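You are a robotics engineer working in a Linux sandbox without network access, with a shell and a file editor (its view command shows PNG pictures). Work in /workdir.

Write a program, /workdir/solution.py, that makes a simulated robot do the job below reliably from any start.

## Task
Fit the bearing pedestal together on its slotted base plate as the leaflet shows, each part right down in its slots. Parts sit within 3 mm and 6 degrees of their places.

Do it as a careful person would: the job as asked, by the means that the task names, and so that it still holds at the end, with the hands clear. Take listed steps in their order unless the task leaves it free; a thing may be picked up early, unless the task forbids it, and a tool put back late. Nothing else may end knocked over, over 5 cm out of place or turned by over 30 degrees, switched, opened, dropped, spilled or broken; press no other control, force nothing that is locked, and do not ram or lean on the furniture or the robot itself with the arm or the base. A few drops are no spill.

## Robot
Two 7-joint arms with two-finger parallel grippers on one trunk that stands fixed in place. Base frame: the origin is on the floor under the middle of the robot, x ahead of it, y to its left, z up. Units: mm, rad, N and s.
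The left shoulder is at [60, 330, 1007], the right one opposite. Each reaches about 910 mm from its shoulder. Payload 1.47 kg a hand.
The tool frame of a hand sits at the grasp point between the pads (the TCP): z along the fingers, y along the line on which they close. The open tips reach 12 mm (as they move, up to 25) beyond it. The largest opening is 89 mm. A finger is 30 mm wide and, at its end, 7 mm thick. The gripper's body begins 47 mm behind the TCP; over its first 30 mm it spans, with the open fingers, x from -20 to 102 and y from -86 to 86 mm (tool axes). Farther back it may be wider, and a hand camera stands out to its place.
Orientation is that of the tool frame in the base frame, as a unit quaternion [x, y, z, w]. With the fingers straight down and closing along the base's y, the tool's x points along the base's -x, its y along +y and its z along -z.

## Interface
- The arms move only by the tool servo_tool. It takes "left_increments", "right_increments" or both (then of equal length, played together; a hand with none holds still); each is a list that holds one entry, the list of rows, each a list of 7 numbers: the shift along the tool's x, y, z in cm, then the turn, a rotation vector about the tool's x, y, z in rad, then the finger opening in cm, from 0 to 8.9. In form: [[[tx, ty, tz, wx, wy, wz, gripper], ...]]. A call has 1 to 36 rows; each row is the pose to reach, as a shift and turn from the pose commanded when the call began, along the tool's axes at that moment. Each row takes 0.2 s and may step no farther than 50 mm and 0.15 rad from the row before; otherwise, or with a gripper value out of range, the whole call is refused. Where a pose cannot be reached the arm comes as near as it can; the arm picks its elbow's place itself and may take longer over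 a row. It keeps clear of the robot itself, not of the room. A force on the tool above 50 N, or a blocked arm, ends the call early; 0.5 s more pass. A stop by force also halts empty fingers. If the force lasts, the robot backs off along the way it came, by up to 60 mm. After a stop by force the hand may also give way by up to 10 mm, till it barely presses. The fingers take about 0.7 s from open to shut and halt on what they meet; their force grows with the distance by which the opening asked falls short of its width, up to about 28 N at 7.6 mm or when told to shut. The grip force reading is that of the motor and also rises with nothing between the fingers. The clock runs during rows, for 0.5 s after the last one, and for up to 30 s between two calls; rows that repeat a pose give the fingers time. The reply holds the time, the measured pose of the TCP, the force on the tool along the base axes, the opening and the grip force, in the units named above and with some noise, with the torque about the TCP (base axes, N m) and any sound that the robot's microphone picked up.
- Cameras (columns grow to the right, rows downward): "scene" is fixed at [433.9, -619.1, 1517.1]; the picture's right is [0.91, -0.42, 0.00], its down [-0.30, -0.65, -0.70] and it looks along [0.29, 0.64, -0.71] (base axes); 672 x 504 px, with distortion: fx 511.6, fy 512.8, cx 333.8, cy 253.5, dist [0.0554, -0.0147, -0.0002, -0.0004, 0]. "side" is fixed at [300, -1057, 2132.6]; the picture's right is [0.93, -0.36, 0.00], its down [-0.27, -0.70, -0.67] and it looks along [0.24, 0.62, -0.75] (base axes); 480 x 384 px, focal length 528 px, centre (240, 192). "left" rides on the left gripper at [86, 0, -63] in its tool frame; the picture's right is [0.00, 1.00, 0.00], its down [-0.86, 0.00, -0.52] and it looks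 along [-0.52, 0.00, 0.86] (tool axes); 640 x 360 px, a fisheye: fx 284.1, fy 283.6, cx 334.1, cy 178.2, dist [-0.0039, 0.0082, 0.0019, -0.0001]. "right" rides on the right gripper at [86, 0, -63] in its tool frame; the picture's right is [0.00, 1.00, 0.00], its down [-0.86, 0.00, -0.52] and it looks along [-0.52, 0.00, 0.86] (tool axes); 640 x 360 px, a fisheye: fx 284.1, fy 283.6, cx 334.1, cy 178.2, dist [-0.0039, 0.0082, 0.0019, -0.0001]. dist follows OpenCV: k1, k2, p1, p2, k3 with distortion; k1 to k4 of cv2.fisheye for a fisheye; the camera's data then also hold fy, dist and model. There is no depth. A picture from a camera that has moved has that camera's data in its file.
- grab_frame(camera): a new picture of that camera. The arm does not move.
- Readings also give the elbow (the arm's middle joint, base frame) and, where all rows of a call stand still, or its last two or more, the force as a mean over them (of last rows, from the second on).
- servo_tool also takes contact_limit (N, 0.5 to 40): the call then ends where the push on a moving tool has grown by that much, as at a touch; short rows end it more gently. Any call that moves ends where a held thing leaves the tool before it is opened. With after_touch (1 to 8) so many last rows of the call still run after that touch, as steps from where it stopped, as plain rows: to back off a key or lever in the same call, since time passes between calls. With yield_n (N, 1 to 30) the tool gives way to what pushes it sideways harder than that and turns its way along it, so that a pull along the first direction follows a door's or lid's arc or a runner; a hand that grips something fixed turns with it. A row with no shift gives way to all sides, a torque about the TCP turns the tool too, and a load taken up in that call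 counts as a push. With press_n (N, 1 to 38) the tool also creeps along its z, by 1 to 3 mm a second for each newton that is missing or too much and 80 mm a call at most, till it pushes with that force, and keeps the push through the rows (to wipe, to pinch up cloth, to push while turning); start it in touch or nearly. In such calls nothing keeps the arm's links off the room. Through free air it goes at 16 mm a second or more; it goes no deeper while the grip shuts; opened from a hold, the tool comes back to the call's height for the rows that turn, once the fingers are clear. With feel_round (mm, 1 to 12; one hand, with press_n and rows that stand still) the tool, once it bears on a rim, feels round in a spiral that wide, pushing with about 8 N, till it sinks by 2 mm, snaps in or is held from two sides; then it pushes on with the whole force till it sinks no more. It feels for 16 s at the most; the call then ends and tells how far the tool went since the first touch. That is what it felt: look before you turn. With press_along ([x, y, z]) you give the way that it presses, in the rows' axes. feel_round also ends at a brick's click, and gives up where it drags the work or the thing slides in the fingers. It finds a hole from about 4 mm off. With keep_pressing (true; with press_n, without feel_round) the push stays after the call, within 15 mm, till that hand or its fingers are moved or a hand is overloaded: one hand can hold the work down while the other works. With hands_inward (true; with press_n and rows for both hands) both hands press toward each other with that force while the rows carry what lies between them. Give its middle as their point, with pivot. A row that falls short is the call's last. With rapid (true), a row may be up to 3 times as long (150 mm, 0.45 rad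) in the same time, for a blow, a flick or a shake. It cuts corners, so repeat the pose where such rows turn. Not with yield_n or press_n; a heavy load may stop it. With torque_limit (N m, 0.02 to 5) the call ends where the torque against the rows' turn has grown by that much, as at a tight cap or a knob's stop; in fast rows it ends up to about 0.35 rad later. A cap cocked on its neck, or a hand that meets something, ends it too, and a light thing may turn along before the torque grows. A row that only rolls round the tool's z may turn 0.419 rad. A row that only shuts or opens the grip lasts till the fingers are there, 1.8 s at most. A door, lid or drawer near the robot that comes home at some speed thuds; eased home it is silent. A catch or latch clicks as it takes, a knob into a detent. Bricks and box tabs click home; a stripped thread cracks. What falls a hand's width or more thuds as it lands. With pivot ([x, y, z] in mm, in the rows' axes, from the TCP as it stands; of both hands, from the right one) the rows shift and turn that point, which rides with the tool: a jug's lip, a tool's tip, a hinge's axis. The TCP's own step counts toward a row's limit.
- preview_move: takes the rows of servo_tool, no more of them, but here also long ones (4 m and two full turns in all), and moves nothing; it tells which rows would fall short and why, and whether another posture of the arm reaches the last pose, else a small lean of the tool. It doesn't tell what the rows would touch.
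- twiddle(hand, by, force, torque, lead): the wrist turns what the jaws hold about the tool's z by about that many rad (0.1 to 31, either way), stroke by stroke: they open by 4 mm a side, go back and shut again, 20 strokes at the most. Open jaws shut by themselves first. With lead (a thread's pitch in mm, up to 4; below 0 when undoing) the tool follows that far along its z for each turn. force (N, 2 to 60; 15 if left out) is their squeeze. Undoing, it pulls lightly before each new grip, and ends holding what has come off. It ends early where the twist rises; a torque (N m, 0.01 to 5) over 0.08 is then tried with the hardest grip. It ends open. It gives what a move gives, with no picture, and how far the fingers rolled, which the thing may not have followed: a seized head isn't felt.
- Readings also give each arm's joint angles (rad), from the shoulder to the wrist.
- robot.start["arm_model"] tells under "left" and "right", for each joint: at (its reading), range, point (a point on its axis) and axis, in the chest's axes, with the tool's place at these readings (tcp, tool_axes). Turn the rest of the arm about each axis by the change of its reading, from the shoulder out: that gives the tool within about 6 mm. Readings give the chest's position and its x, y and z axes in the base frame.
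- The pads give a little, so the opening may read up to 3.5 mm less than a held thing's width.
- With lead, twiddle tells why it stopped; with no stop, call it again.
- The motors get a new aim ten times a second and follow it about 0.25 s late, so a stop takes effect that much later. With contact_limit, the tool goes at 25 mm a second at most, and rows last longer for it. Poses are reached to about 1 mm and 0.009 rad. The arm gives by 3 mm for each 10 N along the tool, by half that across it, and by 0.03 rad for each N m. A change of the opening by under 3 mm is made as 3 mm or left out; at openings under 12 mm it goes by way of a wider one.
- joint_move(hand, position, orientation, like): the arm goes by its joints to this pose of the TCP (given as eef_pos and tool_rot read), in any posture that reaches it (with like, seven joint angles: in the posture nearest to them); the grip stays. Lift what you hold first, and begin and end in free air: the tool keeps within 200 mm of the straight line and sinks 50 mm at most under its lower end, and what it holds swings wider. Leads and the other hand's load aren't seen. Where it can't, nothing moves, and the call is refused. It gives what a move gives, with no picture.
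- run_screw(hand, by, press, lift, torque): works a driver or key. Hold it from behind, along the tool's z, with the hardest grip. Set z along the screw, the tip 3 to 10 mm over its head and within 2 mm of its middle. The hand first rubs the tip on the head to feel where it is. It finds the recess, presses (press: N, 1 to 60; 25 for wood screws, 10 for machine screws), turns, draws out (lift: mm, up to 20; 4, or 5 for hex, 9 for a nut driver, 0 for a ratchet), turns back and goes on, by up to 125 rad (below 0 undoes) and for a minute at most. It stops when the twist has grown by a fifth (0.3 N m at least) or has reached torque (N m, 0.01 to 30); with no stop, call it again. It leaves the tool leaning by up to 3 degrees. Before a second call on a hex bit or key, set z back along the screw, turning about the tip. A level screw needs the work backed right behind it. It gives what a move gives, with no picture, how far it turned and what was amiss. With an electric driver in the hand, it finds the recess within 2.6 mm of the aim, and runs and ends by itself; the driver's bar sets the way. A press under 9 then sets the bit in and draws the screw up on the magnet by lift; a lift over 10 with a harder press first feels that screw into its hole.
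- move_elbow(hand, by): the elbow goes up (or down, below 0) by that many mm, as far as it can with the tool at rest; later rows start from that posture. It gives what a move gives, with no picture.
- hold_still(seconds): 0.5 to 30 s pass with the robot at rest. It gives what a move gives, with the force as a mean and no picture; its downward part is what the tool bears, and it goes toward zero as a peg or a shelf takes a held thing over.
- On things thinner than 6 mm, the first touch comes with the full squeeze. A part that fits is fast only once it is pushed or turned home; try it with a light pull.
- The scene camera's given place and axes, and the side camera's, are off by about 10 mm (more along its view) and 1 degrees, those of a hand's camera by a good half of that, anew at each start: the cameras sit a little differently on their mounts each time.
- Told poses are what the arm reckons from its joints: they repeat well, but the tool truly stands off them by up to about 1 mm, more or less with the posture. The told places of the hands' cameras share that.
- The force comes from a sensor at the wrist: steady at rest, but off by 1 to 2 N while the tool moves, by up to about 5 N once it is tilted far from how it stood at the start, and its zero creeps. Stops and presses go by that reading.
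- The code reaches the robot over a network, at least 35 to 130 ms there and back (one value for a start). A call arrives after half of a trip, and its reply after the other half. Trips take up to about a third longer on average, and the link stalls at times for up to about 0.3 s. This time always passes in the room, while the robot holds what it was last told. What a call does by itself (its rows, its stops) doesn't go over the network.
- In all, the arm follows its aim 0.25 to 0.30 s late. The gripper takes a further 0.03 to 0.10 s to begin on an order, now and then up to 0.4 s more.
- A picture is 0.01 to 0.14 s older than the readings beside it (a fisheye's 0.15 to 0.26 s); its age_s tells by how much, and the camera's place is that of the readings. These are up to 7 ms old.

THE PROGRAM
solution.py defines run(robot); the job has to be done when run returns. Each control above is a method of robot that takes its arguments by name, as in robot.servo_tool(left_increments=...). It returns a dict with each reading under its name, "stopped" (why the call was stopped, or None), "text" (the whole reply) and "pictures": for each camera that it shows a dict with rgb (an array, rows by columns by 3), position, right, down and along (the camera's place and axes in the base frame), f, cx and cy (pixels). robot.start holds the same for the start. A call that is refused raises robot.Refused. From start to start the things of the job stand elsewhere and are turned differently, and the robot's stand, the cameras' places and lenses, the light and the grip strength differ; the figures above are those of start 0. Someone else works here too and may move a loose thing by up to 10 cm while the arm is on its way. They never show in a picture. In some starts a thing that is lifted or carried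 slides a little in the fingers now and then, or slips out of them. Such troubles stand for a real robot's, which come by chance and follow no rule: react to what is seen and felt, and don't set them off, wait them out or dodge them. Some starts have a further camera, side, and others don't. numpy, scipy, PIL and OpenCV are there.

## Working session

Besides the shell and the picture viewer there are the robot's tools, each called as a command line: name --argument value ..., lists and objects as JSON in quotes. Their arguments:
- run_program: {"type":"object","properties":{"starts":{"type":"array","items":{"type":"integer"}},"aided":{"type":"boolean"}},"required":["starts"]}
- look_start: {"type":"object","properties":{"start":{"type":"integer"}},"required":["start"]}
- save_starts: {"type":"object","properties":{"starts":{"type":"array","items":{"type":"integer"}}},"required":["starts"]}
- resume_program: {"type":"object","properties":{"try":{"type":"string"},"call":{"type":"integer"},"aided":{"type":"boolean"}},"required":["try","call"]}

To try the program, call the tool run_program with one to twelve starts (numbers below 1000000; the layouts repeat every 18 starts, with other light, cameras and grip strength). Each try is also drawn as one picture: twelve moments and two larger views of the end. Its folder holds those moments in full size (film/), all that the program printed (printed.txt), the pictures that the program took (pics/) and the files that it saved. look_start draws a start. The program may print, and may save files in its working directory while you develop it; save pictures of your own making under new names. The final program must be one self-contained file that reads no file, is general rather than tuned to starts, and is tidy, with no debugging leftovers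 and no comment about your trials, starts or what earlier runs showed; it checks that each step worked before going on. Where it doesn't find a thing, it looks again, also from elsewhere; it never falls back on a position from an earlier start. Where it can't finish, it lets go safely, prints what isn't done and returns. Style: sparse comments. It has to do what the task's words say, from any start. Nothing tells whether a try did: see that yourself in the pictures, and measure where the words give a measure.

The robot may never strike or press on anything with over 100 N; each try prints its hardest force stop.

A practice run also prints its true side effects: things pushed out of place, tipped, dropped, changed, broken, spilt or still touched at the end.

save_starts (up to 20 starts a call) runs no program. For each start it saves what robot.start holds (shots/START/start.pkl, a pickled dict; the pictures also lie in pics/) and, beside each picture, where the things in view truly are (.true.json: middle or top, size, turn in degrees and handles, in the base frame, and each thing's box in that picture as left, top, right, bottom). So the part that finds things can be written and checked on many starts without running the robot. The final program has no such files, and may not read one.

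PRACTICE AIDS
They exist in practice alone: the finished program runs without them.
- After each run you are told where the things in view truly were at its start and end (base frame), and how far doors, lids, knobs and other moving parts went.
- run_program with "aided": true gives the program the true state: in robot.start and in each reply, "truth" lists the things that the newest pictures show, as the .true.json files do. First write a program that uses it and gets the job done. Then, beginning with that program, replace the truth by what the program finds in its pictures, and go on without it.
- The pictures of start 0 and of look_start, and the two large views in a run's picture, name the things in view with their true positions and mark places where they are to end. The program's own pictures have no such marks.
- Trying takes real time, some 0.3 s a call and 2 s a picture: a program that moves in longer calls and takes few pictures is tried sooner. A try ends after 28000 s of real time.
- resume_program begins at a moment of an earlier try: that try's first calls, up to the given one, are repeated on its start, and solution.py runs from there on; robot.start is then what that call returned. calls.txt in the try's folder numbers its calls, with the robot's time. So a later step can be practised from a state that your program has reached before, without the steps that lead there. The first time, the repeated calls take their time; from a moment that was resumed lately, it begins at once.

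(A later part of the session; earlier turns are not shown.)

run_program --starts '[6,26,28,33,34,35,25,21]' --aided true

```text
start 6: the program ran to its end; ended at 928 s after 548 calls; force stops 0; side effects: none; picture: runs/025_start6/film.png
truly, at the start (base frame, mm): slotted base plate middle [604.0, -31.0, 744.0], turned -14.0 degrees; long web plate middle [726.0, 242.0, 788.0], turned -99.0 degrees; cross rib middle [580.0, -246.0, 784.0], turned 29.0 degrees; lifting lug middle [630.0, 338.0, 780.0], turned -9.0 degrees; round boss middle [766.0, 39.0, 752.0], turned 13.0 degrees; long web plate middle [677.0, 250.0, 788.0], turned -99.0 degrees; cross rib middle [606.0, -291.0, 784.0], turned 29.0 degrees; lifting lug middle [622.0, 289.0, 780.0], turned -9.0 degrees; round boss middle [668.0, -31.0, 760.0], turned 42.0 degrees; gusset middle [673.0, -322.0, 779.0], turned 29.0 degrees; gusset middle [703.0, -375.0, 779.0], turned 29.0 degrees; gusset middle [597.0, -365.0, 779.0], turned -151.0 degrees; gusset middle [627.0, -417.0, 779.0], turned -151.0 degrees; top plate middle [577.0, 96.0, 758.0], turned 55.0 degrees; plate rest middle [490.0, 215.0, 748.0], turned -90.0 degrees; small parts board middle [625.0, -326.0, 749.0], turned -61.0 degrees
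truly, at the end (base frame, mm): slotted base plate middle [549.0, -7.0, 744.0], turned -18.0 degrees; long web plate middle [543.0, -26.0, 778.0], turned -18.0 degrees; cross rib middle [482.0, 14.0, 774.0], turned 72.0 degrees; lifting lug middle [438.0, 28.0, 770.0], turned -108.0 degrees; round boss middle [504.0, 7.0, 821.0], turned -11.0 degrees; long web plate middle [555.0, 11.0, 778.0], turned -18.0 degrees; cross rib middle [615.0, -29.0, 774.0], turned 72.0 degrees; lifting lug middle [659.0, -43.0, 770.0], turned -108.0 degrees; round boss middle [594.0, -21.0, 821.0], turned 49.0 degrees; gusset middle [539.0, 41.0, 769.0], turned 72.0 degrees; gusset middle [585.0, 27.0, 769.0], turned 72.0 degrees; gusset middle [513.0, -41.0, 769.0], turned -108.0 degrees; gusset middle [559.0, -56.0, 769.0], turned -108.0 degrees; top plate middle [549.0, -7.0, 812.0], turned -18.0 degrees; small parts board middle [625.0, -326.0, 749.0], turned -61.0 degrees; plate rest middle [490.0, 215.0, 748.0], turned -90.0 degrees

start 26: the program ran to its end; ended at 853 s after 467 calls; force stops 0; side effects: none; picture: runs/025_start26/film.png
truly, at the start (base frame, mm): slotted base plate middle [581.0, 65.0, 744.0], turned 176.0 degrees; long web plate middle [734.0, 367.0, 788.0], turned -87.0 degrees; cross rib middle [668.0, -80.0, 784.0], turned 6.0 degrees; lifting lug middle [621.0, 443.0, 780.0], turned 3.0 degrees; round boss middle [647.0, 193.0, 752.0], turned -31.0 degrees; long web plate middle [684.0, 365.0, 788.0], turned -87.0 degrees; cross rib middle [673.0, -132.0, 784.0], turned 6.0 degrees; lifting lug middle [623.0, 393.0, 780.0], turned 3.0 degrees; round boss middle [497.0, 473.0, 752.0], turned -149.0 degrees; gusset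 middle [723.0, -187.0, 779.0], turned 6.0 degrees; gusset middle [729.0, -247.0, 779.0], turned 6.0 degrees; gusset middle [636.0, -196.0, 779.0], turned -174.0 degrees; gusset middle [642.0, -255.0, 779.0], turned -174.0 degrees; top plate middle [420.0, 252.0, 760.0], turned -28.0 degrees; plate rest middle [455.0, 307.0, 748.0], turned -100.0 degrees; large parts board middle [676.0, 365.0, 749.0], turned -87.0 degrees
truly, at the end (base frame, mm): slotted base plate middle [578.0, 62.0, 744.0], turned 173.0 degrees; long web plate middle [580.0, 80.0, 778.0], turned 173.0 degrees; cross rib middle [509.0, 70.0, 774.0], turned -97.0 degrees; lifting lug middle [693.0, 47.0, 770.0], turned -97.0 degrees; round boss middle [531.0, 68.0, 821.0], turned -45.0 degrees; long web plate middle [576.0, 43.0, 778.0], turned 173.0 degrees; cross rib middle [648.0, 53.0, 774.0], turned 83.0 degrees; lifting lug middle [463.0, 76.0, 770.0], turned -97.0 degrees; round boss middle [625.0, 56.0, 821.0], turned -66.0 degrees; gusset middle [597.0, 15.0, 769.0], turned -97.0 degrees; gusset middle [560.0, 108.0, 769.0], turned 83.0 degrees; gusset middle [549.0, 21.0, 769.0], turned -97.0 degrees; gusset middle [607.0, 102.0, 769.0], turned 83.0 degrees; top plate middle [578.0, 62.0, 812.0], turned -7.0 degrees; plate rest middle [455.0, 307.0, 748.0], turned -100.0 degrees; large parts board middle [676.0, 365.0, 749.0], turned -88.0 degrees

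start 28: the program ran to its end; ended at 1410 s after 768 calls; force stops 0; side effects: none; picture: runs/025_start28/film.png
truly, at the start (base frame, mm): slotted base plate middle [732.0, 159.0, 744.0], turned -170.0 degrees; long web plate middle [822.0, 435.0, 788.0], turned -75.0 degrees; cross rib middle [654.0, -45.0, 784.0], turned 20.0 degrees; lifting lug middle [695.0, 484.0, 780.0], turned 15.0 degrees; round boss middle [503.0, 296.0, 752.0], turned -56.0 degrees; long web plate middle [774.0, 422.0, 788.0], turned -75.0 degrees; cross rib middle [671.0, -94.0, 784.0], turned 20.0 degrees; lifting lug middle [708.0, 435.0, 780.0], turned 15.0 degrees; round boss middle [709.0, 167.0, 760.0], turned 34.0 degrees; gusset middle [733.0, -135.0, 779.0], turned 20.0 degrees; gusset middle [753.0, -192.0, 779.0], turned 20.0 degrees; gusset middle [651.0, -165.0, 779.0], turned -160.0 degrees; gusset middle [671.0, -221.0, 779.0], turned -160.0 degrees; top plate middle [588.0, 487.0, 760.0], turned -82.0 degrees; small parts board middle [685.0, -131.0, 749.0], turned -70.0 degrees; plate rest middle [583.0, 419.0, 748.0], turned -100.0 degrees
truly, at the end (base frame, mm): slotted base plate middle [571.0, 64.0, 744.0], turned -166.0 degrees; long web plate middle [576.0, 46.0, 778.0], turned -166.0 degrees; cross rib middle [503.0, 48.0, 774.0], turned -76.0 degrees; lifting lug middle [459.0, 37.0, 770.0], turned 104.0 degrees; round boss middle [617.0, 75.0, 821.0], turned -160.0 degrees; long web plate middle [567.0, 83.0, 778.0], turned -166.0 degrees; cross rib middle [639.0, 81.0, 774.0], turned -76.0 degrees; lifting lug middle [684.0, 92.0, 770.0], turned -76.0 degrees; round boss middle [526.0, 53.0, 821.0], turned -69.0 degrees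; gusset middle [558.0, 16.0, 769.0], turned -76.0 degrees; gusset middle [584.0, 112.0, 769.0], turned 103.0 degrees; gusset middle [538.0, 101.0, 769.0], turned 104.0 degrees; gusset middle [605.0, 28.0, 769.0], turned -76.0 degrees; top plate middle [571.0, 64.0, 812.0], turned -167.0 degrees; plate rest middle [565.0, 415.0, 748.0], turned -87.0 degrees
a boss slipped out of the fingers; looking again
a top plate slipped out of the fingers; looking again
a top plate slipped out of the fingers; looking again

start 33: the program ran to its end; ended at 1284 s after 698 calls; force stops 0; side effects: none; picture: runs/025_start33/film.png
truly, at the start (base frame, mm): slotted base plate middle [661.0, 14.0, 744.0], turned -23.0 degrees; long web plate middle [737.0, 292.0, 788.0], turned -92.0 degrees; cross rib middle [577.0, -181.0, 784.0], turned 18.0 degrees; lifting lug middle [630.0, 376.0, 780.0], turned -2.0 degrees; round boss middle [454.0, 195.0, 752.0], turned -61.0 degrees; long web plate middle [687.0, 294.0, 788.0], turned -92.0 degrees; cross rib middle [593.0, -231.0, 784.0], turned 18.0 degrees; lifting lug middle [628.0, 326.0, 780.0], turned -2.0 degrees; round boss middle [819.0, 404.0, 752.0], turned -145.0 degrees; gusset middle [654.0, -274.0, 779.0], turned 18.0 degrees; gusset middle [672.0, -331.0, 779.0], turned 18.0 degrees; gusset middle [571.0, -301.0, 779.0], turned -162.0 degrees; gusset middle [590.0, -358.0, 779.0], turned -162.0 degrees; top plate middle [462.0, 366.0, 760.0], turned 113.0 degrees; small parts board middle [606.0, -269.0, 749.0], turned -72.0 degrees; plate rest middle [499.0, 316.0, 748.0], turned -77.0 degrees
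truly, at the end (base frame, mm): slotted base plate middle [578.0, 53.0, 744.0], turned -24.0 degrees; long web plate middle [586.0, 70.0, 778.0], turned -24.0 degrees; cross rib middle [642.0, 25.0, 774.0], turned 66.0 degrees; lifting lug middle [684.0, 6.0, 770.0], turned -114.0 degrees; round boss middle [622.0, 34.0, 821.0], turned 14.0 degrees; long web plate middle [571.0, 36.0, 778.0], turned -24.0 degrees; cross rib middle [514.0, 82.0, 774.0], turned 66.0 degrees; lifting lug middle [472.0, 100.0, 770.0], turned 66.0 degrees; round boss middle [536.0, 72.0, 821.0], turned -170.0 degrees; gusset middle [574.0, 103.0, 769.0], turned 66.0 degrees; gusset middle [583.0, 4.0, 769.0], turned -114.0 degrees; gusset middle [539.0, 23.0, 769.0], turned -114.0 degrees; gusset middle [618.0, 83.0, 769.0], turned 66.0 degrees; top plate middle [579.0, 53.0, 812.0], turned 156.0 degrees; plate rest middle [499.0, 316.0, 748.0], turned -77.0 degrees
a web slipped out of the fingers; looking again
a gusset slipped out of the fingers; looking again

start 34: the program ran to its end; ended at 919 s after 515 calls; force stops 0; side effects: none; picture: runs/025_start34/film.png
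truly, at the start (base frame, mm): slotted base plate middle [592.0, 36.0, 744.0], turned -83.0 degrees; long web plate middle [703.0, 320.0, 788.0], turned -99.0 degrees; cross rib middle [646.0, -152.0, 784.0], turned -6.0 degrees; lifting lug middle [607.0, 417.0, 780.0], turned -9.0 degrees; round boss middle [427.0, 42.0, 752.0], turned 9.0 degrees; long web plate middle [654.0, 328.0, 788.0], turned -99.0 degrees; cross rib middle [641.0, -204.0, 784.0], turned -6.0 degrees; lifting lug middle [599.0, 367.0, 780.0], turned -9.0 degrees; round boss middle [498.0, 35.0, 752.0], turned 159.0 degrees; gusset middle [678.0, -268.0, 779.0], turned -6.0 degrees; gusset middle [671.0, -328.0, 779.0], turned -6.0 degrees; gusset middle [591.0, -259.0, 779.0], turned 174.0 degrees; gusset middle [585.0, -318.0, 779.0], turned 174.0 degrees; top plate middle [430.0, 336.0, 754.0], turned -105.0 degrees; plate rest middle [489.0, 292.0, 748.0], turned -92.0 degrees; small parts board middle [637.0, -243.0, 749.0], turned -96.0 degrees
truly, at the end (base frame, mm): slotted base plate middle [592.0, 33.0, 744.0], turned -83.0 degrees; long web plate middle [610.0, 35.0, 778.0], turned -83.0 degrees; cross rib middle [583.0, 103.0, 774.0], turned -173.0 degrees; lifting lug middle [606.0, -82.0, 770.0], turned -173.0 degrees; round boss middle [586.0, 80.0, 821.0], turned 45.0 degrees; long web plate middle [573.0, 31.0, 778.0], turned -83.0 degrees; cross rib middle [600.0, -36.0, 774.0], turned 7.0 degrees; lifting lug middle [577.0, 148.0, 770.0], turned 7.0 degrees; round boss middle [598.0, -13.0, 821.0], turned -134.0 degrees; gusset middle [638.0, 15.0, 769.0], turned 7.0 degrees; gusset middle [545.0, 52.0, 769.0], turned -173.0 degrees; gusset middle [551.0, 4.0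, 769.0], turned -173.0 degrees; gusset middle [632.0, 63.0, 769.0], turned 7.0 degrees; top plate middle [592.0, 33.0, 812.0], turned -83.0 degrees; plate rest middle [497.0, 294.0, 748.0], turned -99.0 degrees; large parts board middle [646.0, 329.0, 749.0], turned -99.0 degrees

start 35: the program ran to its end; ended at 867 s after 499 calls; force stops 0; side effects: none; picture: runs/025_start35/film.png
truly, at the start (base frame, mm): slotted base plate middle [509.0, 54.0, 744.0], turned 13.0 degrees; long web plate middle [664.0, 386.0, 788.0], turned -100.0 degrees; cross rib middle [599.0, -150.0, 784.0], turned -25.0 degrees; lifting lug middle [570.0, 485.0, 780.0], turned -10.0 degrees; round boss middle [745.0, 360.0, 752.0], turned 149.0 degrees; long web plate middle [615.0, 395.0, 788.0], turned -100.0 degrees; cross rib middle [578.0, -197.0, 784.0], turned -25.0 degrees; lifting lug middle [561.0, 435.0, 780.0], turned -10.0 degrees; round boss middle [576.0, 234.0, 752.0], turned -136.0 degrees; gusset middle [592.0, -270.0, 779.0], turned -25.0 degrees; gusset middle [567.0, -325.0, 779.0], turned -25.0 degrees; gusset middle [513.0, -234.0, 779.0], turned 155.0 degrees; gusset middle [488.0, -288.0, 779.0], turned 155.0 degrees; top plate middle [403.0, 386.0, 754.0], turned -113.0 degrees; small parts board middle [561.0, -234.0, 749.0], turned -115.0 degrees; plate rest middle [425.0, 313.0, 748.0], turned -117.0 degrees
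truly, at the end (base frame, mm): slotted base plate middle [509.0, 52.0, 744.0], turned 13.0 degrees; long web plate middle [513.0, 34.0, 778.0], turned -167.0 degrees; cross rib middle [577.0, 68.0, 774.0], turned -77.0 degrees; lifting lug middle [396.0, 27.0, 770.0], turned 103.0 degrees; round boss middle [463.0, 42.0, 821.0], turned 11.0 degrees; long web plate middle [505.0, 71.0, 778.0], turned -167.0 degrees; cross rib middle [441.0, 37.0, 774.0], turned -77.0 degrees; lifting lug middle [622.0, 78.0, 770.0], turned 103.0 degrees; round boss middle [555.0, 63.0, 821.0], turned -4.0 degrees; gusset middle [476.0, 90.0, 769.0], turned 103.0 degrees; gusset middle [523.0, 100.0, 769.0], turned 103.0 degrees; gusset middle [542.0, 15.0, 769.0], turned -77.0 degrees; gusset middle [495.0, 5.0, 769.0], turned -77.0 degrees; top plate middle [509.0, 53.0, 812.0], turned 13.0 degrees; plate rest middle [426.0, 313.0, 748.0], turned -117.0 degrees; large parts board middle [605.0, 396.0, 749.0], turned -101.0 degrees
a top plate can't be lined up with its place; looking again

start 25: the program ran to its end; ended at 821 s after 485 calls; force stops 0; side effects: none; picture: runs/025_start25/film.png
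truly, at the start (base frame, mm): slotted base plate middle [601.0, 41.0, 744.0], turned -173.0 degrees; long web plate middle [721.0, 361.0, 788.0], turned -107.0 degrees; cross rib middle [656.0, -104.0, 784.0], turned -7.0 degrees; lifting lug middle [640.0, 470.0, 780.0], turned -17.0 degrees; round boss middle [578.0, 206.0, 752.0], turned -18.0 degrees; long web plate middle [673.0, 376.0, 788.0], turned -107.0 degrees; cross rib middle [649.0, -155.0, 784.0], turned -7.0 degrees; lifting lug middle [625.0, 422.0, 780.0], turned -17.0 degrees; round boss middle [657.0, 177.0, 752.0], turned -171.0 degrees; gusset middle [685.0, -220.0, 779.0], turned -7.0 degrees; gusset middle [678.0, -280.0, 779.0], turned -7.0 degrees; gusset middle [599.0, -210.0, 779.0], turned 173.0 degrees; gusset middle [592.0, -269.0, 779.0], turned 173.0 degrees; top plate middle [438.0, 199.0, 744.0], turned -69.0 degrees; plate rest middle [490.0, 365.0, 748.0], turned -90.0 degrees; large parts board middle [666.0, 378.0, 749.0], turned -107.0 degrees
truly, at the end (base frame, mm): slotted base plate middle [581.0, 37.0, 744.0], turned -174.0 degrees; long web plate middle [583.0, 19.0, 778.0], turned -174.0 degrees; cross rib middle [512.0, 29.0, 774.0], turned -84.0 degrees; lifting lug middle [466.0, 24.0, 770.0], turned -84.0 degrees; round boss middle [628.0, 42.0, 821.0], turned -45.0 degrees; long web plate middle [579.0, 56.0, 778.0], turned -174.0 degrees; cross rib middle [651.0, 45.0, 774.0], turned 96.0 degrees; lifting lug middle [696.0, 50.0, 770.0], turned 96.0 degrees; round boss middle [534.0, 32.0, 821.0], turned -135.0 degrees; gusset middle [610.0, -3.0, 769.0], turned -84.0 degrees; gusset middle [600.0, 84.0, 769.0], turned 96.0 degrees; gusset middle [553.0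, 78.0, 769.0], turned 96.0 degrees; gusset middle [562.0, -9.0, 769.0], turned -84.0 degrees; top plate middle [581.0, 37.0, 812.0], turned -174.0 degrees; plate rest middle [490.0, 365.0, 748.0], turned -90.0 degrees; large parts board middle [665.0, 378.0, 749.0], turned -107.0 degrees

start 21: the program ran to its end; ended at 1066 s after 596 calls; force stops 0; side effects: none; picture: runs/025_start21/film.png
truly, at the start (base frame, mm): slotted base plate middle [564.0, 142.0, 744.0], turned -98.0 degrees; long web plate middle [770.0, 449.0, 788.0], turned -80.0 degrees; cross rib middle [666.0, -95.0, 784.0], turned -1.0 degrees; lifting lug middle [649.0, 509.0, 780.0], turned 10.0 degrees; round boss middle [745.0, 102.0, 752.0], turned 23.0 degrees; long web plate middle [721.0, 440.0, 788.0], turned -80.0 degrees; cross rib middle [665.0, -147.0, 784.0], turned -1.0 degrees; lifting lug middle [657.0, 460.0, 780.0], turned 10.0 degrees; round boss middle [540.0, 205.0, 760.0], turned -36.0 degrees; gusset middle [708.0, -207.0, 779.0], turned -1.0 degrees; gusset middle [707.0, -267.0, 779.0], turned -1.0 degrees; gusset middle [621.0, -206.0, 779.0], turned 179.0 degrees; gusset middle [620.0, -266.0, 779.0], turned 179.0 degrees; top plate middle [463.0, 354.0, 755.0], turned 124.0 degrees; small parts board middle [665.0, -187.0, 749.0], turned -91.0 degrees; plate rest middle [510.0, 442.0, 748.0], turned -100.0 degrees
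truly, at the end (base frame, mm): slotted base plate middle [533.0, 106.0, 744.0], turned -97.0 degrees; long web plate middle [515.0, 109.0, 778.0], turned -97.0 degrees; cross rib middle [543.0, 176.0, 774.0], turned -7.0 degrees; lifting lug middle [518.0, -9.0, 770.0], turned -7.0 degrees; round boss middle [540.0, 153.0, 821.0], turned 47.0 degrees; long web plate middle [552.0, 104.0, 778.0], turned 83.0 degrees; cross rib middle [525.0, 37.0, 774.0], turned -7.0 degrees; lifting lug middle [549.0, 221.0, 770.0], turned -7.0 degrees; round boss middle [528.0, 60.0, 821.0], turned 79.0 degrees; gusset middle [574.0, 77.0, 769.0], turned -7.0 degrees; gusset middle [494.0, 135.0, 769.0], turned 173.0 degrees; gusset middle [580.0, 124.0, 769.0], turned -7.0 degrees; gusset middle [487.0, 88.0, 769.0], turned 173.0 degrees; top plate middle [534.0, 106.0, 812.0], turned -97.0 degrees; plate rest middle [510.0, 442.0, 748.0], turned -100.0 degrees; large parts board middle [693.0, 430.0, 749.0], turned -80.0 degrees
a web slipped out of the fingers; looking again
```

```bash
cd /workdir; for k in 6 26 28 33 34 35 25 21; do echo == $k; grep -v "^      " runs/025_start$k/log.txt | grep -E "caught|seat " | awk '/seat/{n=$4} /caught/{gsub(/[][]/," "); printf "%s %.1f/%.1f  ", n, $5-$3, $4-$5} END{print ""}'; grep -E "calibrate|real" runs/025_start$k/log.txt; done
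```

```text
== 6
web 3.2/3.3  web 3.7/2.4  gusset 5.3/2.6  gusset 3.7/3.6  gusset 4.4/2.3  gusset 3.8/3.2  rib 4.7/3.3  rib 5.0/3.0  lug 4.5/4.3  lug 5.3/5.0  
[33] calibrate -> left 4 [-4.33 -0.69  5.37 -0.1   0.04  0.4 ]
[67] calibrate -> right 4 [-1.78 -2.26 -6.21  0.03  0.14  0.14]
[548] real 1350.31 cpu 67.86 MB 385
== 26
web 3.9/2.7  web 2.8/3.3  gusset 4.9/2.5  gusset 3.4/4.9  gusset 4.6/3.5  gusset 6.0/5.8  rib 5.4/4.6  rib 6.1/6.5  lug 6.0/3.5  lug 5.1/4.5  
[33] calibrate -> left 4 [ 3.14  1.87  0.91  0.24 -0.36 -0.8 ]
[67] calibrate -> right 4 [-0.43  1.78 -0.01 -0.15  0.21  0.64]
[467] real 1331.07 cpu 62.17 MB 382
== 28
web 2.9/3.2  web 4.2/3.1  gusset 5.0/5.5  gusset 6.2/5.2  gusset 5.2/4.7  gusset 5.1/5.9  rib 6.2/4.9  rib 7.8/6.8  lug 4.0/3.8  lug 3.6/4.4  
[33] calibrate -> left 4 [-0.22  2.27  7.86  0.17  0.02  0.3 ]
[67] calibrate -> right 4 [ 2.11  0.18 -5.9   0.21  0.18 -0.33]
[768] real 1860.85 cpu 118.75 MB 372
== 33
web 3.8/3.3  web 3.8/1.8  gusset 4.0/2.8  gusset 2.5/3.0  gusset 5.3/4.2  gusset 4.0/3.3  rib 2.9/5.2  rib 4.8/3.9  lug 3.6/4.4  lug 6.5/5.9  
[33] calibrate -> left 4 [-0.42  5.66 -6.25 -0.17  0.14 -0.65]
[67] calibrate -> right 4 [-5.03 -0.37 -0.37  0.43  0.68  0.72]
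[698] real 1686.50 cpu 132.20 MB 509
== 34
web 3.6/4.9  web 3.8/3.6  gusset 3.7/3.2  gusset 4.5/2.2  gusset 3.6/2.5  gusset 3.9/3.1  rib 4.5/4.4  rib 3.9/2.6  lug 3.4/3.6  lug 5.0/3.5  
[33] calibrate -> left 4 [ 4.58  6.75  5.83 -0.03  0.05 -0.01]
[67] calibrate -> right 4 [ 4.11 -3.16  3.18  0.46 -0.14  0.25]
[515] real 1319.50 cpu 80.86 MB 369
== 35
web 3.7/4.2  web 4.4/3.5  gusset 6.0/3.5  gusset 5.8/4.0  gusset 6.2/4.2  gusset 5.7/4.7  rib 8.2/5.4  rib 5.7/4.5  lug 3.7/3.8  lug 6.3/3.2  
[34] calibrate -> left 4 [ 1.11 -0.75 14.45 -0.49  0.8   0.16]
[68] calibrate -> right 4 [ 3.23 -2.03  4.49 -0.88  0.06 -0.21]
[499] real 1288.74 cpu 64.31 MB 416
== 25
web 3.1/3.2  web 4.6/2.0  gusset 5.0/5.2  gusset 5.3/5.5  gusset 4.8/4.2  gusset 3.9/4.8  rib 6.1/5.6  rib 6.4/5.1  lug 4.0/4.1  lug 5.0/3.8  
[33] calibrate -> left 4 [-2.27 -0.72 -2.33 -0.69  0.13 -0.22]
[67] calibrate -> right 4 [-2.85  1.53  4.04 -0.3   0.09 -0.47]
[485] real 1225.97 cpu 61.74 MB 379
== 21
web 4.8/4.3  web 3.8/4.5  gusset 3.5/3.5  gusset 5.4/3.3  gusset 4.4/5.1  gusset 5.9/3.8  rib 4.3/3.4  rib 5.2/7.3  lug 3.6/3.1  lug 4.3/2.8  
[33] calibrate -> left 4 [-4.45 -7.63  1.69 -1.02 -0.07 -0.07]
[67] calibrate -> right 4 [-0.59 -0.61 -4.    0.44 -0.37  0.59]
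[596] real 1485.35 cpu 94.01 MB 511
```

```bash
cd /workdir; for k in 6 26 28 33 34 35 25 21; do echo == $k; grep -v "^      " runs/025_start$k/log.txt | grep -E "TROUBLE|!!|look_closer|examine|nudge|park |hand_over|drag |felt|inspect |account" | grep -v "inspect .*\[0\.[6-9]" | cut -c1-150; done
```

```text
== 6
[67] park boss
[88] park top plate
[139] drag base plate [-55.  30.   0.] [604.2 -30.8 749.1] yaw 166.4 up [ 0. -0.]
[160] drag -> [552.   -2.6 748.2] yaw 165.3 up [-0.  -0.1]
[242]     felt [ 0.64 -0.31 -0.54] stopped in row 2 (right hand): it sank and bears again, or is held from two sides; the commanded pose is now the me
[272]     felt [-1.55  0.46 -0.51] stopped in row 2 (right hand): it sank and bears again, or is held from two sides; the commanded pose is now the me
[330]     felt [1.   0.06 4.27] stopped in row 2 (right hand): it sank and bears again, or is held from two sides; the commanded pose is now the measu
[332]     felt [-7.64  1.2   4.47] None
[524]     felt [-0.9   0.25 -0.42] stopped in row 2 (left hand): it sank and bears again, or is held from two sides; the commanded pose is now the mea
== 26
[118]     felt [ 3.31  3.38 -0.93] None
[150]     felt [-0.86  0.32  0.05] stopped in row 2 (right hand): it sank and bears again, or is held from two sides; the commanded pose is now the me
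[210]     felt [ 1.39 -0.19 -0.59] None
[240]     felt [ 0.56 -1.07 -1.2 ] None
[388]     felt [-0.29 -0.12 -0.82] None
[442]     felt [-0.67  0.5   0.41] stopped in row 2 (left hand): it sank and bears again, or is held from two sides; the commanded pose is now the mea
[466]     inspect web [0.57 0.35 0.29]
== 28
[67] park boss
[81]   !! joint_move stopped (left hand): the held thing left the tool; the commanded pose is now the measured one ['heard: thud']
[81] TROUBLE a boss slipped out of the fingers
[109] park boss
[130] park top plate
[151] drag large board [-65.  10.   0.] [765.6 419.9 757.8] yaw -75.0 up [-0.1 -0.1]
[170] drag -> [701.1 428.9 759.5] yaw -75.0 up [-0.   0.4]
[219]     felt [ 3.69 -1.81  0.69] None
[228] drag base plate [-155.  -95.    0.] [726.9 159.8 748.1] yaw 12.1 up [-0.1  0. ]
[245] drag -> [574.   64.5 748.2] yaw 13.3 up [-0.1  0.1]
[266]     felt [ 2.65 -0.67  5.89] None
[291] drag large board [65.15 -9.96 -0.  ] [701.6 428.7 759.4] yaw -75.1 up [0.1 0.4]
[309] drag -> [766.7 419.3 758.4] yaw -75.3 up [-0.2 -0. ]
[391]     felt [ 0.66 -1.09  3.09] None
[478]     felt [-0.32 -0.42 -0.04] stopped in row 2 (right hand): it sank and bears again, or is held from two sides; the commanded pose is now the me
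[540]     felt [ 0.28 -0.55 -0.2 ] None
[561]   !! joint_move stopped (left hand): the held thing left the tool; the commanded pose is now the measured one ['heard: thud']
[561] TROUBLE a top plate slipped out of the fingers
[590] park top plate
[620]   !! joint_move stopped (left hand): the held thing left the tool; the commanded pose is now the measured one []
[620] TROUBLE a top plate slipped out of the fingers
[648] park top plate
== 33
[80]   !! joint_move stopped (left hand): the held thing left the tool; the commanded pose is now the measured one ['heard: thud']
[80] TROUBLE a web slipped out of the fingers
[128] look_closer -> web [710.3  92.4 750.5] yaw 172.5 up [ -0.  -57.3]
[139] hand_over right [-27.47   0.    56.13] [ 0.17  0.   -0.98] 5
[158] hand_over -> 4.80 [-0.4 -0.5 -0.1]
[179] drag base plate [-85.  40.   0.] [660.4  15.2 748.4] yaw 157.1 up [0.  0.1]
[198] drag -> [578.9  52.8 748.6] yaw 156.0 up [ 0. -0.]
[219]     felt [-0.35 -0.11  6.38] stopped in row 2 (left hand): it sank and bears again, or is held from two sides; the commanded pose is now the mea
[298]     felt [-0.38  0.73 13.35] None
[335]   !! servo_tool stopped in row 5 (right hand): the held thing left the tool; the commanded pose is now the measured one []
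[335] TROUBLE a gusset slipped out of the fingers
[382] look_closer -> gusset [ 586.  -303.7  760.6] yaw -164.4 up [ -0.2 -57.3]
[392] hand_over left [ 5.47 -0.   48.13] [-0.17  0.   -0.98] 5
[411] hand_over -> 4.80 [-1.2  1.2  0.6]
[570]     felt [-0.1   0.28  4.41] None
== 34
[67] park boss
[227]     felt [ 0.79  0.65 -0.67] stopped in row 2 (right hand): it sank and bears again, or is held from two sides; the commanded pose is now the me
[257]     felt [-0.38  0.28 -0.26] stopped in row 2 (right hand): it sank and bears again, or is held from two sides; the commanded pose is now the me
[287]     felt [-0.34  0.3   6.3 ] stopped in row 2 (right hand): it sank and bears again, or is held from two sides; the commanded pose is now the me
[289]     felt [ 0.02  0.96 -0.41] stopped in row 2 (right hand): it sank and bears again, or is held from two sides; the commanded pose is now the me
[318]     felt [-1.19 -1.73 -1.08] None
[387] park top plate
[387] nudge -> left False [372.6 322.6 765.4] yaw -68.9 up [0. 0.] 6.49 [38.71 14.94  0.  ]
[393]     nudged False [32.65 12.6  -0.  ] [38.72 15.32 -0.1 ] [-0.8 -0.5 -0.1]
[414] look_closer -> top plate [451.  338.6 756.2] yaw 85.5 up [ -0.1 -20.3]
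== 35
[177]     felt [-2.35 -0.32 -1.23] None
[207]     felt [ 1.17 -0.41 -0.32] stopped in row 2 (right hand): it sank and bears again, or is held from two sides; the commanded pose is now the me
[294]     felt [ 0.29 -0.5  -0.07] stopped in row 2 (right hand): it sank and bears again, or is held from two sides; the commanded pose is now the me
[394] TROUBLE a top plate can't be lined up with its place
[476]     felt [ 0.19 -0.55 -0.63] stopped in row 2 (left hand): it sank and bears again, or is held from two sides; the commanded pose is now the mea
== 25
[98] drag base plate [-20.  -5.   0.] [601.5  40.7 748.3] yaw 6.6 up [-0.  0.]
[115] drag -> [583.4  37.3 748.2] yaw 6.5 up [-0.  0.]
[136]     felt [ 2.15 -1.11 -0.02] stopped in row 2 (left hand): it sank and bears again, or is held from two sides; the commanded pose is now the mea
[197]     felt [-0.83  0.24 -0.66] stopped in row 2 (right hand): it sank and bears again, or is held from two sides; the commanded pose is now the me
[256]     felt [ 0.75 -0.52 -0.21] stopped in row 2 (right hand): it sank and bears again, or is held from two sides; the commanded pose is now the me
[462]     felt [-0.51  0.74  0.29] stopped in row 2 (left hand): it sank and bears again, or is held from two sides; the commanded pose is now the mea
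== 21
[67] park boss
[90] park top plate
[111] drag large board [-20. -10.   0.] [713.3 438.7 757.5] yaw -80.5 up [0. 0.]
[130] drag -> [693.3 429.7 758.1] yaw -80.5 up [ 0.1 -0. ]
[140]   !! joint_move stopped (left hand): the held thing left the tool; the commanded pose is now the measured one ['heard: thud']
[140] TROUBLE a web slipped out of the fingers
[181] look_closer -> web [659.7 221.1 751.7] yaw -141.1 up [5.  0.1]
[209] drag base plate [-30. -35.   0.] [563.9 141.3 748.1] yaw 82.4 up [ 0. -0.]
[228] drag -> [534.2 106.5 748. ] yaw 82.5 up [-0.1 -0.1]
[278]     felt [-0.48  1.54 -0.39] stopped in row 2 (right hand): it sank and bears again, or is held from two sides; the commanded pose is now the me
[308]     felt [-0.86 -0.05  1.82] stopped in row 2 (right hand): it sank and bears again, or is held from two sides; the commanded pose is now the me
[395]     felt [-0.15 -0.15  0.22] stopped in row 2 (right hand): it sank and bears again, or is held from two sides; the commanded pose is now the me
[424]     felt [-0.65 -0.05 -0.85] stopped in row 2 (right hand): it sank and bears again, or is held from two sides; the commanded pose is now the me
[456]     felt [-0.76 -0.02  3.05] None
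[487]     felt [-0.   -0.07  0.08] stopped in row 2 (left hand): it sank and bears again, or is held from two sides; the commanded pose is now the mea
[545]     felt [-0.74 -0.45  0.07] stopped in row 2 (left hand): it sank and bears again, or is held from two sides; the commanded pose is now the mea
```

```bash
cd /workdir; f(){ grep -v "^      " runs/025_start$1/log.txt | cut -c1-200 | awk -F'[][]' "\$2>=$2 && \$2<=$3"; echo; }; f 6 305 365; f 35 375 440; f 34 380 450; f 28 545 680
```

```text
[306]     caught [-4.44  2.52] -0.68
[310]     locate base plate 0.78 1034 [-0.07  0.29 -0.4  -0.    0.03 -0.03]
[310] take_hold right rib [ 606.2 -291.6  757.6] yaw 29.2 up [ 0.1 -0.1] grasp [ 0.    0.   59.89] [ 0.  0. -1.] 5 0.00 goal [619.6 -21.3 748. ] yaw 75.7 up [-0.  -0.1]
[315]     locate small board 0.88 490 [ 0.11 -0.09  0.21  0.01 -0.04  0.07]
[318] take_hold -> True 4.70 [ 0.04  0.36  0.28 -0.15  0.21 -0.08] [-0.5  0.2  1. ]
[320] seat right rib [-70.   0.   0.] yaw -90.0 up [ 0. -0.]
[324]     held 0.90 89 [-0.    0.13  0.    0.1  -0.    0.12] 0.00 0 [0. 0. 0. 0. 0. 0.]
[324]     locate base plate 0.81 1242 [ 0.1  -0.2  -0.57  0.   -0.02 -0.07]
[327]     held 0.88 90 [ 0.   -0.    0.   -0.06 -0.    0.06] 0.00 0 [0. 0. 0. 0. 0. 0.]
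[327]     locate base plate 0.76 1167 [ 0.09  0.25  0.35 -0.01 -0.    0.03]
[329]     touch [ 1.03  0.56 12.46] [-0.1  1.4 -1.7]
[330]     felt [1.   0.06 4.27] stopped in row 2 (right hand): it sank and bears again, or is held from two sides; the commanded pose is now the measured one
[331]     touch [0.88 0.21 4.27] [ 0.6  0.5 -0.8]
[332]     felt [-7.64  1.2   4.47] None
[334]     pressed True [-7.63  1.57  3.86] [-0.8  0.5 -0.7]
[337]     caught [-4.56  3.43] 0.15
[341]     locate base plate 0.80 1203 [ 1.51  4.44  0.48  0.04 -0.05 -3.45]
[359]     inspect web [0.73 0.45 0.46]
[359]     inspect web [0.73 0.57 0.44]
[359]     inspect rib [0.77 0.64 0.33]
[359]     inspect gusset [0.79 0.53 0.47]
[359]     inspect gusset [0.72 0.44 0.33]
[359]     inspect gusset [0.79 0.64 0.3 ]
[359]     inspect gusset [0.78 0.53 0.38]
[359] take_hold right rib [ 580.7 -246.4  757.7] yaw 29.3 up [ 0.1 -0.1] grasp [ 0.    0.   59.89] [ 0.  0. -1.] 5 0.00 goal [482.2  14.1 748.1] yaw 72.1 up [ 0.  -0.1]
[363]     locate small board 0.94 316 [ 0.13 -0.53  0.12  0.03 -0.03 -0.  ]

[375] seat left top plate [ 0.  0. 68.] yaw 180.0 up [-0.  0.]
[379]     held 0.73 304 [-0.04  0.21 -0.74 -0.02  0.14  0.16] 0.00 0 [0. 0. 0. 0. 0. 0.]
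[379]     locate base plate 0.64 223 [-5.17  0.24  0.11  0.01 -0.04  0.01]
[382]     held 0.71 304 [ 0.01  0.04 -0.05  0.04  0.03  0.02] 0.71 304 [ 0.01  0.04 -0.05  0.04  0.03  0.02]
[382]     locate base plate 0.69 136 [ 5.37 -0.04 -0.38  0.01 -0.01 -0.01]
[385]     held 0.72 303 [ 0.    0.01 -0.02  0.05  0.02 -0.  ] 0.72 303 [ 0.    0.   -0.02  0.04  0.02 -0.  ]
[385]     locate base plate 0.83 126 [ 0.08  0.02  0.13  0.02 -0.01  0.03]
[388]     held 0.69 304 [-0.01  0.01  0.02  0.01 -0.03  0.03] 0.69 304 [-0.01  0.01  0.02  0.02 -0.03  0.03]
[388]     locate base plate 0.66 229 [-5.   -0.01  0.12 -0.   -0.04 -0.02]
[391]     held 0.69 304 [ 0.    0.02 -0.04  0.03  0.05 -0.  ] 0.69 304 [ 0.    0.02 -0.04  0.03  0.04  0.  ]
[391]     locate base plate 0.55 141 [ 5.02 -0.29 -0.43 -0.02  0.02 -0.19]
[394]     held 0.68 304 [-0.01  0.    0.05  0.02 -0.04 -0.  ] 0.68 304 [-0.01  0.    0.05  0.02 -0.04 -0.  ]
[394]     locate base plate 0.60 230 [-5.79  0.12  0.21  0.01 -0.03  0.21]
[394] TROUBLE a top plate can't be lined up with its place
[410] review -> 
[410] seat left top plate [ 0. -0. 68.] yaw 180.0 up [-0.  0.]
[415]     held 0.69 304 [ 0.01  0.03  0.01 -0.04  0.08 -0.06] 0.69 304 [ 0.01  0.03  0.01 -0.04  0.07 -0.06]
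[415]     locate base plate 0.67 134 [-0.6  -0.48  0.85  0.02  0.   -0.01]
[419]     held 0.69 304 [-0.   -0.01 -0.01 -0.01 -0.01 -0.  ] 0.69 304 [-0.   -0.02 -0.02 -0.02 -0.01 -0.  ]
[419]     locate base plate 0.73 135 [ 0.2  -0.31  0.22 -0.    0.01 -0.15]
[421]     touch [-0.51 -0.38  0.39] [ 0.3 -0.3 -4.7]
[423]     pressed True [-0.83 -0.47  0.29] [ 0.4 -0.3 -1.3]
[427]     locate base plate 0.79 995 [ 0.01  0.17  0.15 -0.18 -0.04 -0.02]
[427] take_hold left boss [575.7 233.5 748.4] yaw 0.0 up [0. 0.] grasp [ 0.   0.  28.4] [ 0.  0. -1.] 26 0.00 goal [554.1  62.3 817.8] yaw 132.5 up [0.  0.1]
[433]     locate boss 0.92 66 [-0.06 -0.03  0.35  0.11 -0.02 -0.  ]
[436] take_hold -> True 26.00 [ 0.03  0.64  0.97 -0.2   0.19  0.18] [ 0.  -1.1  2.7]
[438] seat left boss [47. -0. 68.] yaw 120.0 up [-0. -0.]

[380]     pressed True [-0.25  0.16 -0.4 ] [0.1 0.  0.1]
[383]     caught [-4.26  4.27] 0.75
[387]     locate base plate 0.83 1371 [-0.22 -0.14 -0.09 -0.02  0.04 -0.06]
[387] park top plate
[387] nudge -> left False [372.6 322.6 765.4] yaw -68.9 up [0. 0.] 6.49 [38.71 14.94  0.  ]
[393]     nudged False [32.65 12.6  -0.  ] [38.72 15.32 -0.1 ] [-0.8 -0.5 -0.1]
[414] candidates ->  | 0.82 1114 [452. 338. 752.]  | 0.82 1114 [452. 338. 752.]  | 0.82 1114 [452. 338. 752.]  | 0.57 495 [578. 133. 744.]
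[414] look_closer -> top plate [451.  338.6 756.2] yaw 85.5 up [ -0.1 -20.3]
[414] take_hold left top plate [451.  338.6 756.2] yaw 85.5 up [ -0.1 -20.3] grasp [ 0.  0. 18.] [ 0.  0. -1.] 58 1.80 goal [592.5  33.7 815.1] yaw 97.1 up [-0.2 -0. ]
[420]     locate top plate 0.85 330 [-0.27 -0.43 -0.07  0.45  0.03  0.02]
[423] take_hold -> True 58.00 [ 0.24  0.47 -0.15 -0.04 -0.14  0.08] [0.4 0.1 2.2]
[425] seat left top plate [ 0.  0. 68.] yaw 0.0 up [-0.  0.]
[429]     held 0.76 286 [ 0.38  0.2  -0.64  0.05  0.27  0.14] 0.00 0 [0. 0. 0. 0. 0. 0.]
[429]     locate base plate 0.87 174 [-0.54 -0.43  0.21  0.04 -0.01  0.12]
[433]     held 0.77 286 [ 0.03  0.13  0.18  0.08 -0.12 -0.01] 0.00 0 [0. 0. 0. 0. 0. 0.]
[433]     locate base plate 0.84 232 [ 0.14  0.31  0.29  0.02  0.02 -0.05]
[435]     touch [-0.13 -0.08  0.13] [ 0.   0.1 -4.9]
[437]     pressed True [-0.46 -0.97 -0.17] [-0.1  0.3 -1.6]
[441]     locate base plate 0.86 990 [-0.08 -0.19 -0.47  0.09 -0.02 -0.02]
[441] take_hold right boss [428.2  41.6 746.8] yaw -0.0 up [-0.1 -0. ] grasp [ 0.   0.  28.4] [ 0.  0. -1.] 26 0.00 goal [587.2  79.9 815. ] yaw 37.2 up [-0.2 -0.1]
[448]     locate boss 0.98 65 [-1.13  0.17  0.07 -0.02 -0.11 -0.  ]

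[545]     caught [-4.59  3.39] -1.00
[549]     locate base plate 0.82 1377 [ 0.07  0.23  0.17  0.04 -0.01 -0.04]
[549] take_hold left top plate [579.1 660.6 749.1] yaw 90.2 up [-0.3  0.9] grasp [ 0.  0. 14.] [ 0.  0. -1.] 58 0.00 goal [571.2  64.6 816.4] yaw 13.7 up [-0.   0.1]
[555]     locate top plate 0.85 351 [ 0.01 -1.15 -0.99 -1.19 -0.35 -0.06]
[558] take_hold -> True 58.00 [-0.2   0.24  0.36 -0.08 -0.22 -0.01] [-0.1  0.8  0.2]
[560] seat left top plate [ 0.  0. 68.] yaw -0.0 up [-0.  0.]
[561]   !! joint_move stopped (left hand): the held thing left the tool; the commanded pose is now the measured one ['heard: thud']
[561] TROUBLE a top plate slipped out of the fingers
[590] seek top plate 8
[590] candidates ->  | 0.81 1076 [644. 192. 749.]  | 0.81 1076 [644. 192. 749.]  | 0.81 1076 [644. 192. 749.]
[590] seek -> [644.  192.7 753.2] yaw 30.9 up [-1.7 -5.7] None
[590] review -> 
[590] park top plate
[590] take_hold left top plate [644.  192.7 753.2] yaw 30.9 up [-1.7 -5.7] grasp [ 0.  0. 14.] [ 0.  0. -1.] 58 0.00 goal [620. 600. 748.] yaw 30.0 up [0. 0.]
[596]     locate top plate 0.83 328 [ 0.25 -0.72 -0.54 -0.13  0.23  0.04]
[599] take_hold -> True 58.00 [-0.11  0.74  0.39 -0.12  0.03  0.01] [-1.1  0.5  1.3]
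[606]     held 0.83 307 [ 0.3   0.13 -1.11  0.07  0.2   0.16] 0.00 0 [0. 0. 0. 0. 0. 0.]
[609]     parked [-0.11 -0.62  0.43]
[611] take_hold left top plate [619.9 599.4 748. ] yaw 30.0 up [0. 0.] grasp [ 0.  0. 14.] [ 0.  0. -1.] 58 0.00 goal [570.6  64.3 816. ] yaw -166.4 up [0.2 0. ]
[614]     locate top plate 0.86 351 [-0.55  0.12 -0.54 -0.09  0.16  0.04]
[617] take_hold -> True 58.00 [-0.19  0.07  0.64  0.05 -0.24  0.09] [1.  0.3 0. ]
[619] seat left top plate [-0.  0. 68.] yaw 180.0 up [0. 0.]
[620]   !! joint_move stopped (left hand): the held thing left the tool; the commanded pose is now the measured one []
[620] TROUBLE a top plate slipped out of the fingers
[648] seek top plate 8
[648] candidates ->  | 0.83 1100 [565. 168. 749.]  | 0.83 1100 [565. 168. 749.]  | 0.83 1100 [565. 168. 749.]  | 0.40 842 [533.  55. 813.]
[648] seek -> [565.  168.7 752.7] yaw 13.6 up [-0.1 -8.4] None
[648] review -> 
[648] park top plate
[648] take_hold left top plate [565.  168.7 752.7] yaw 13.6 up [-0.1 -8.4] grasp [-24.   0.  14.] [ 0.  0. -1.] 58 2.00 goal [580. 620. 748.] yaw 90.0 up [0. 0.]
[654]     locate top plate 0.81 309 [ 0.76 -0.17 -0.58 -0.31  0.12 -0.02]
[657] take_hold -> True 58.00 [ 0.1   0.36  0.   -0.28 -0.17 -0.03] [-1.1  0.2  1.8]
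[664]     held 0.88 269 [ 0.52  0.02  0.01 -0.04 -1.72  0.03] 0.00 0 [0. 0. 0. 0. 0. 0.]
[667]     parked [0.62 0.21 0.69]
[669] take_hold left top plate [580.6 620.2 748. ] yaw 90.0 up [0. 0.] grasp [ 0.  0. 14.] [ 0.  0. -1.] 58 0.00 goal [570.6  64.4 816.1] yaw -166.4 up [0.2 0. ]
[675]     locate top plate 0.86 351 [-0.19  0.42 -0.42 -0.04  0.18 -0.09]
[678] take_hold -> True 58.00 [ 0.47 -0.22  0.42 -0.12 -0.1  -0.07] [0.7 0.3 0.9]
[680] seat left top plate [-0.  0. 68.] yaw 180.0 up [0. 0.]
```

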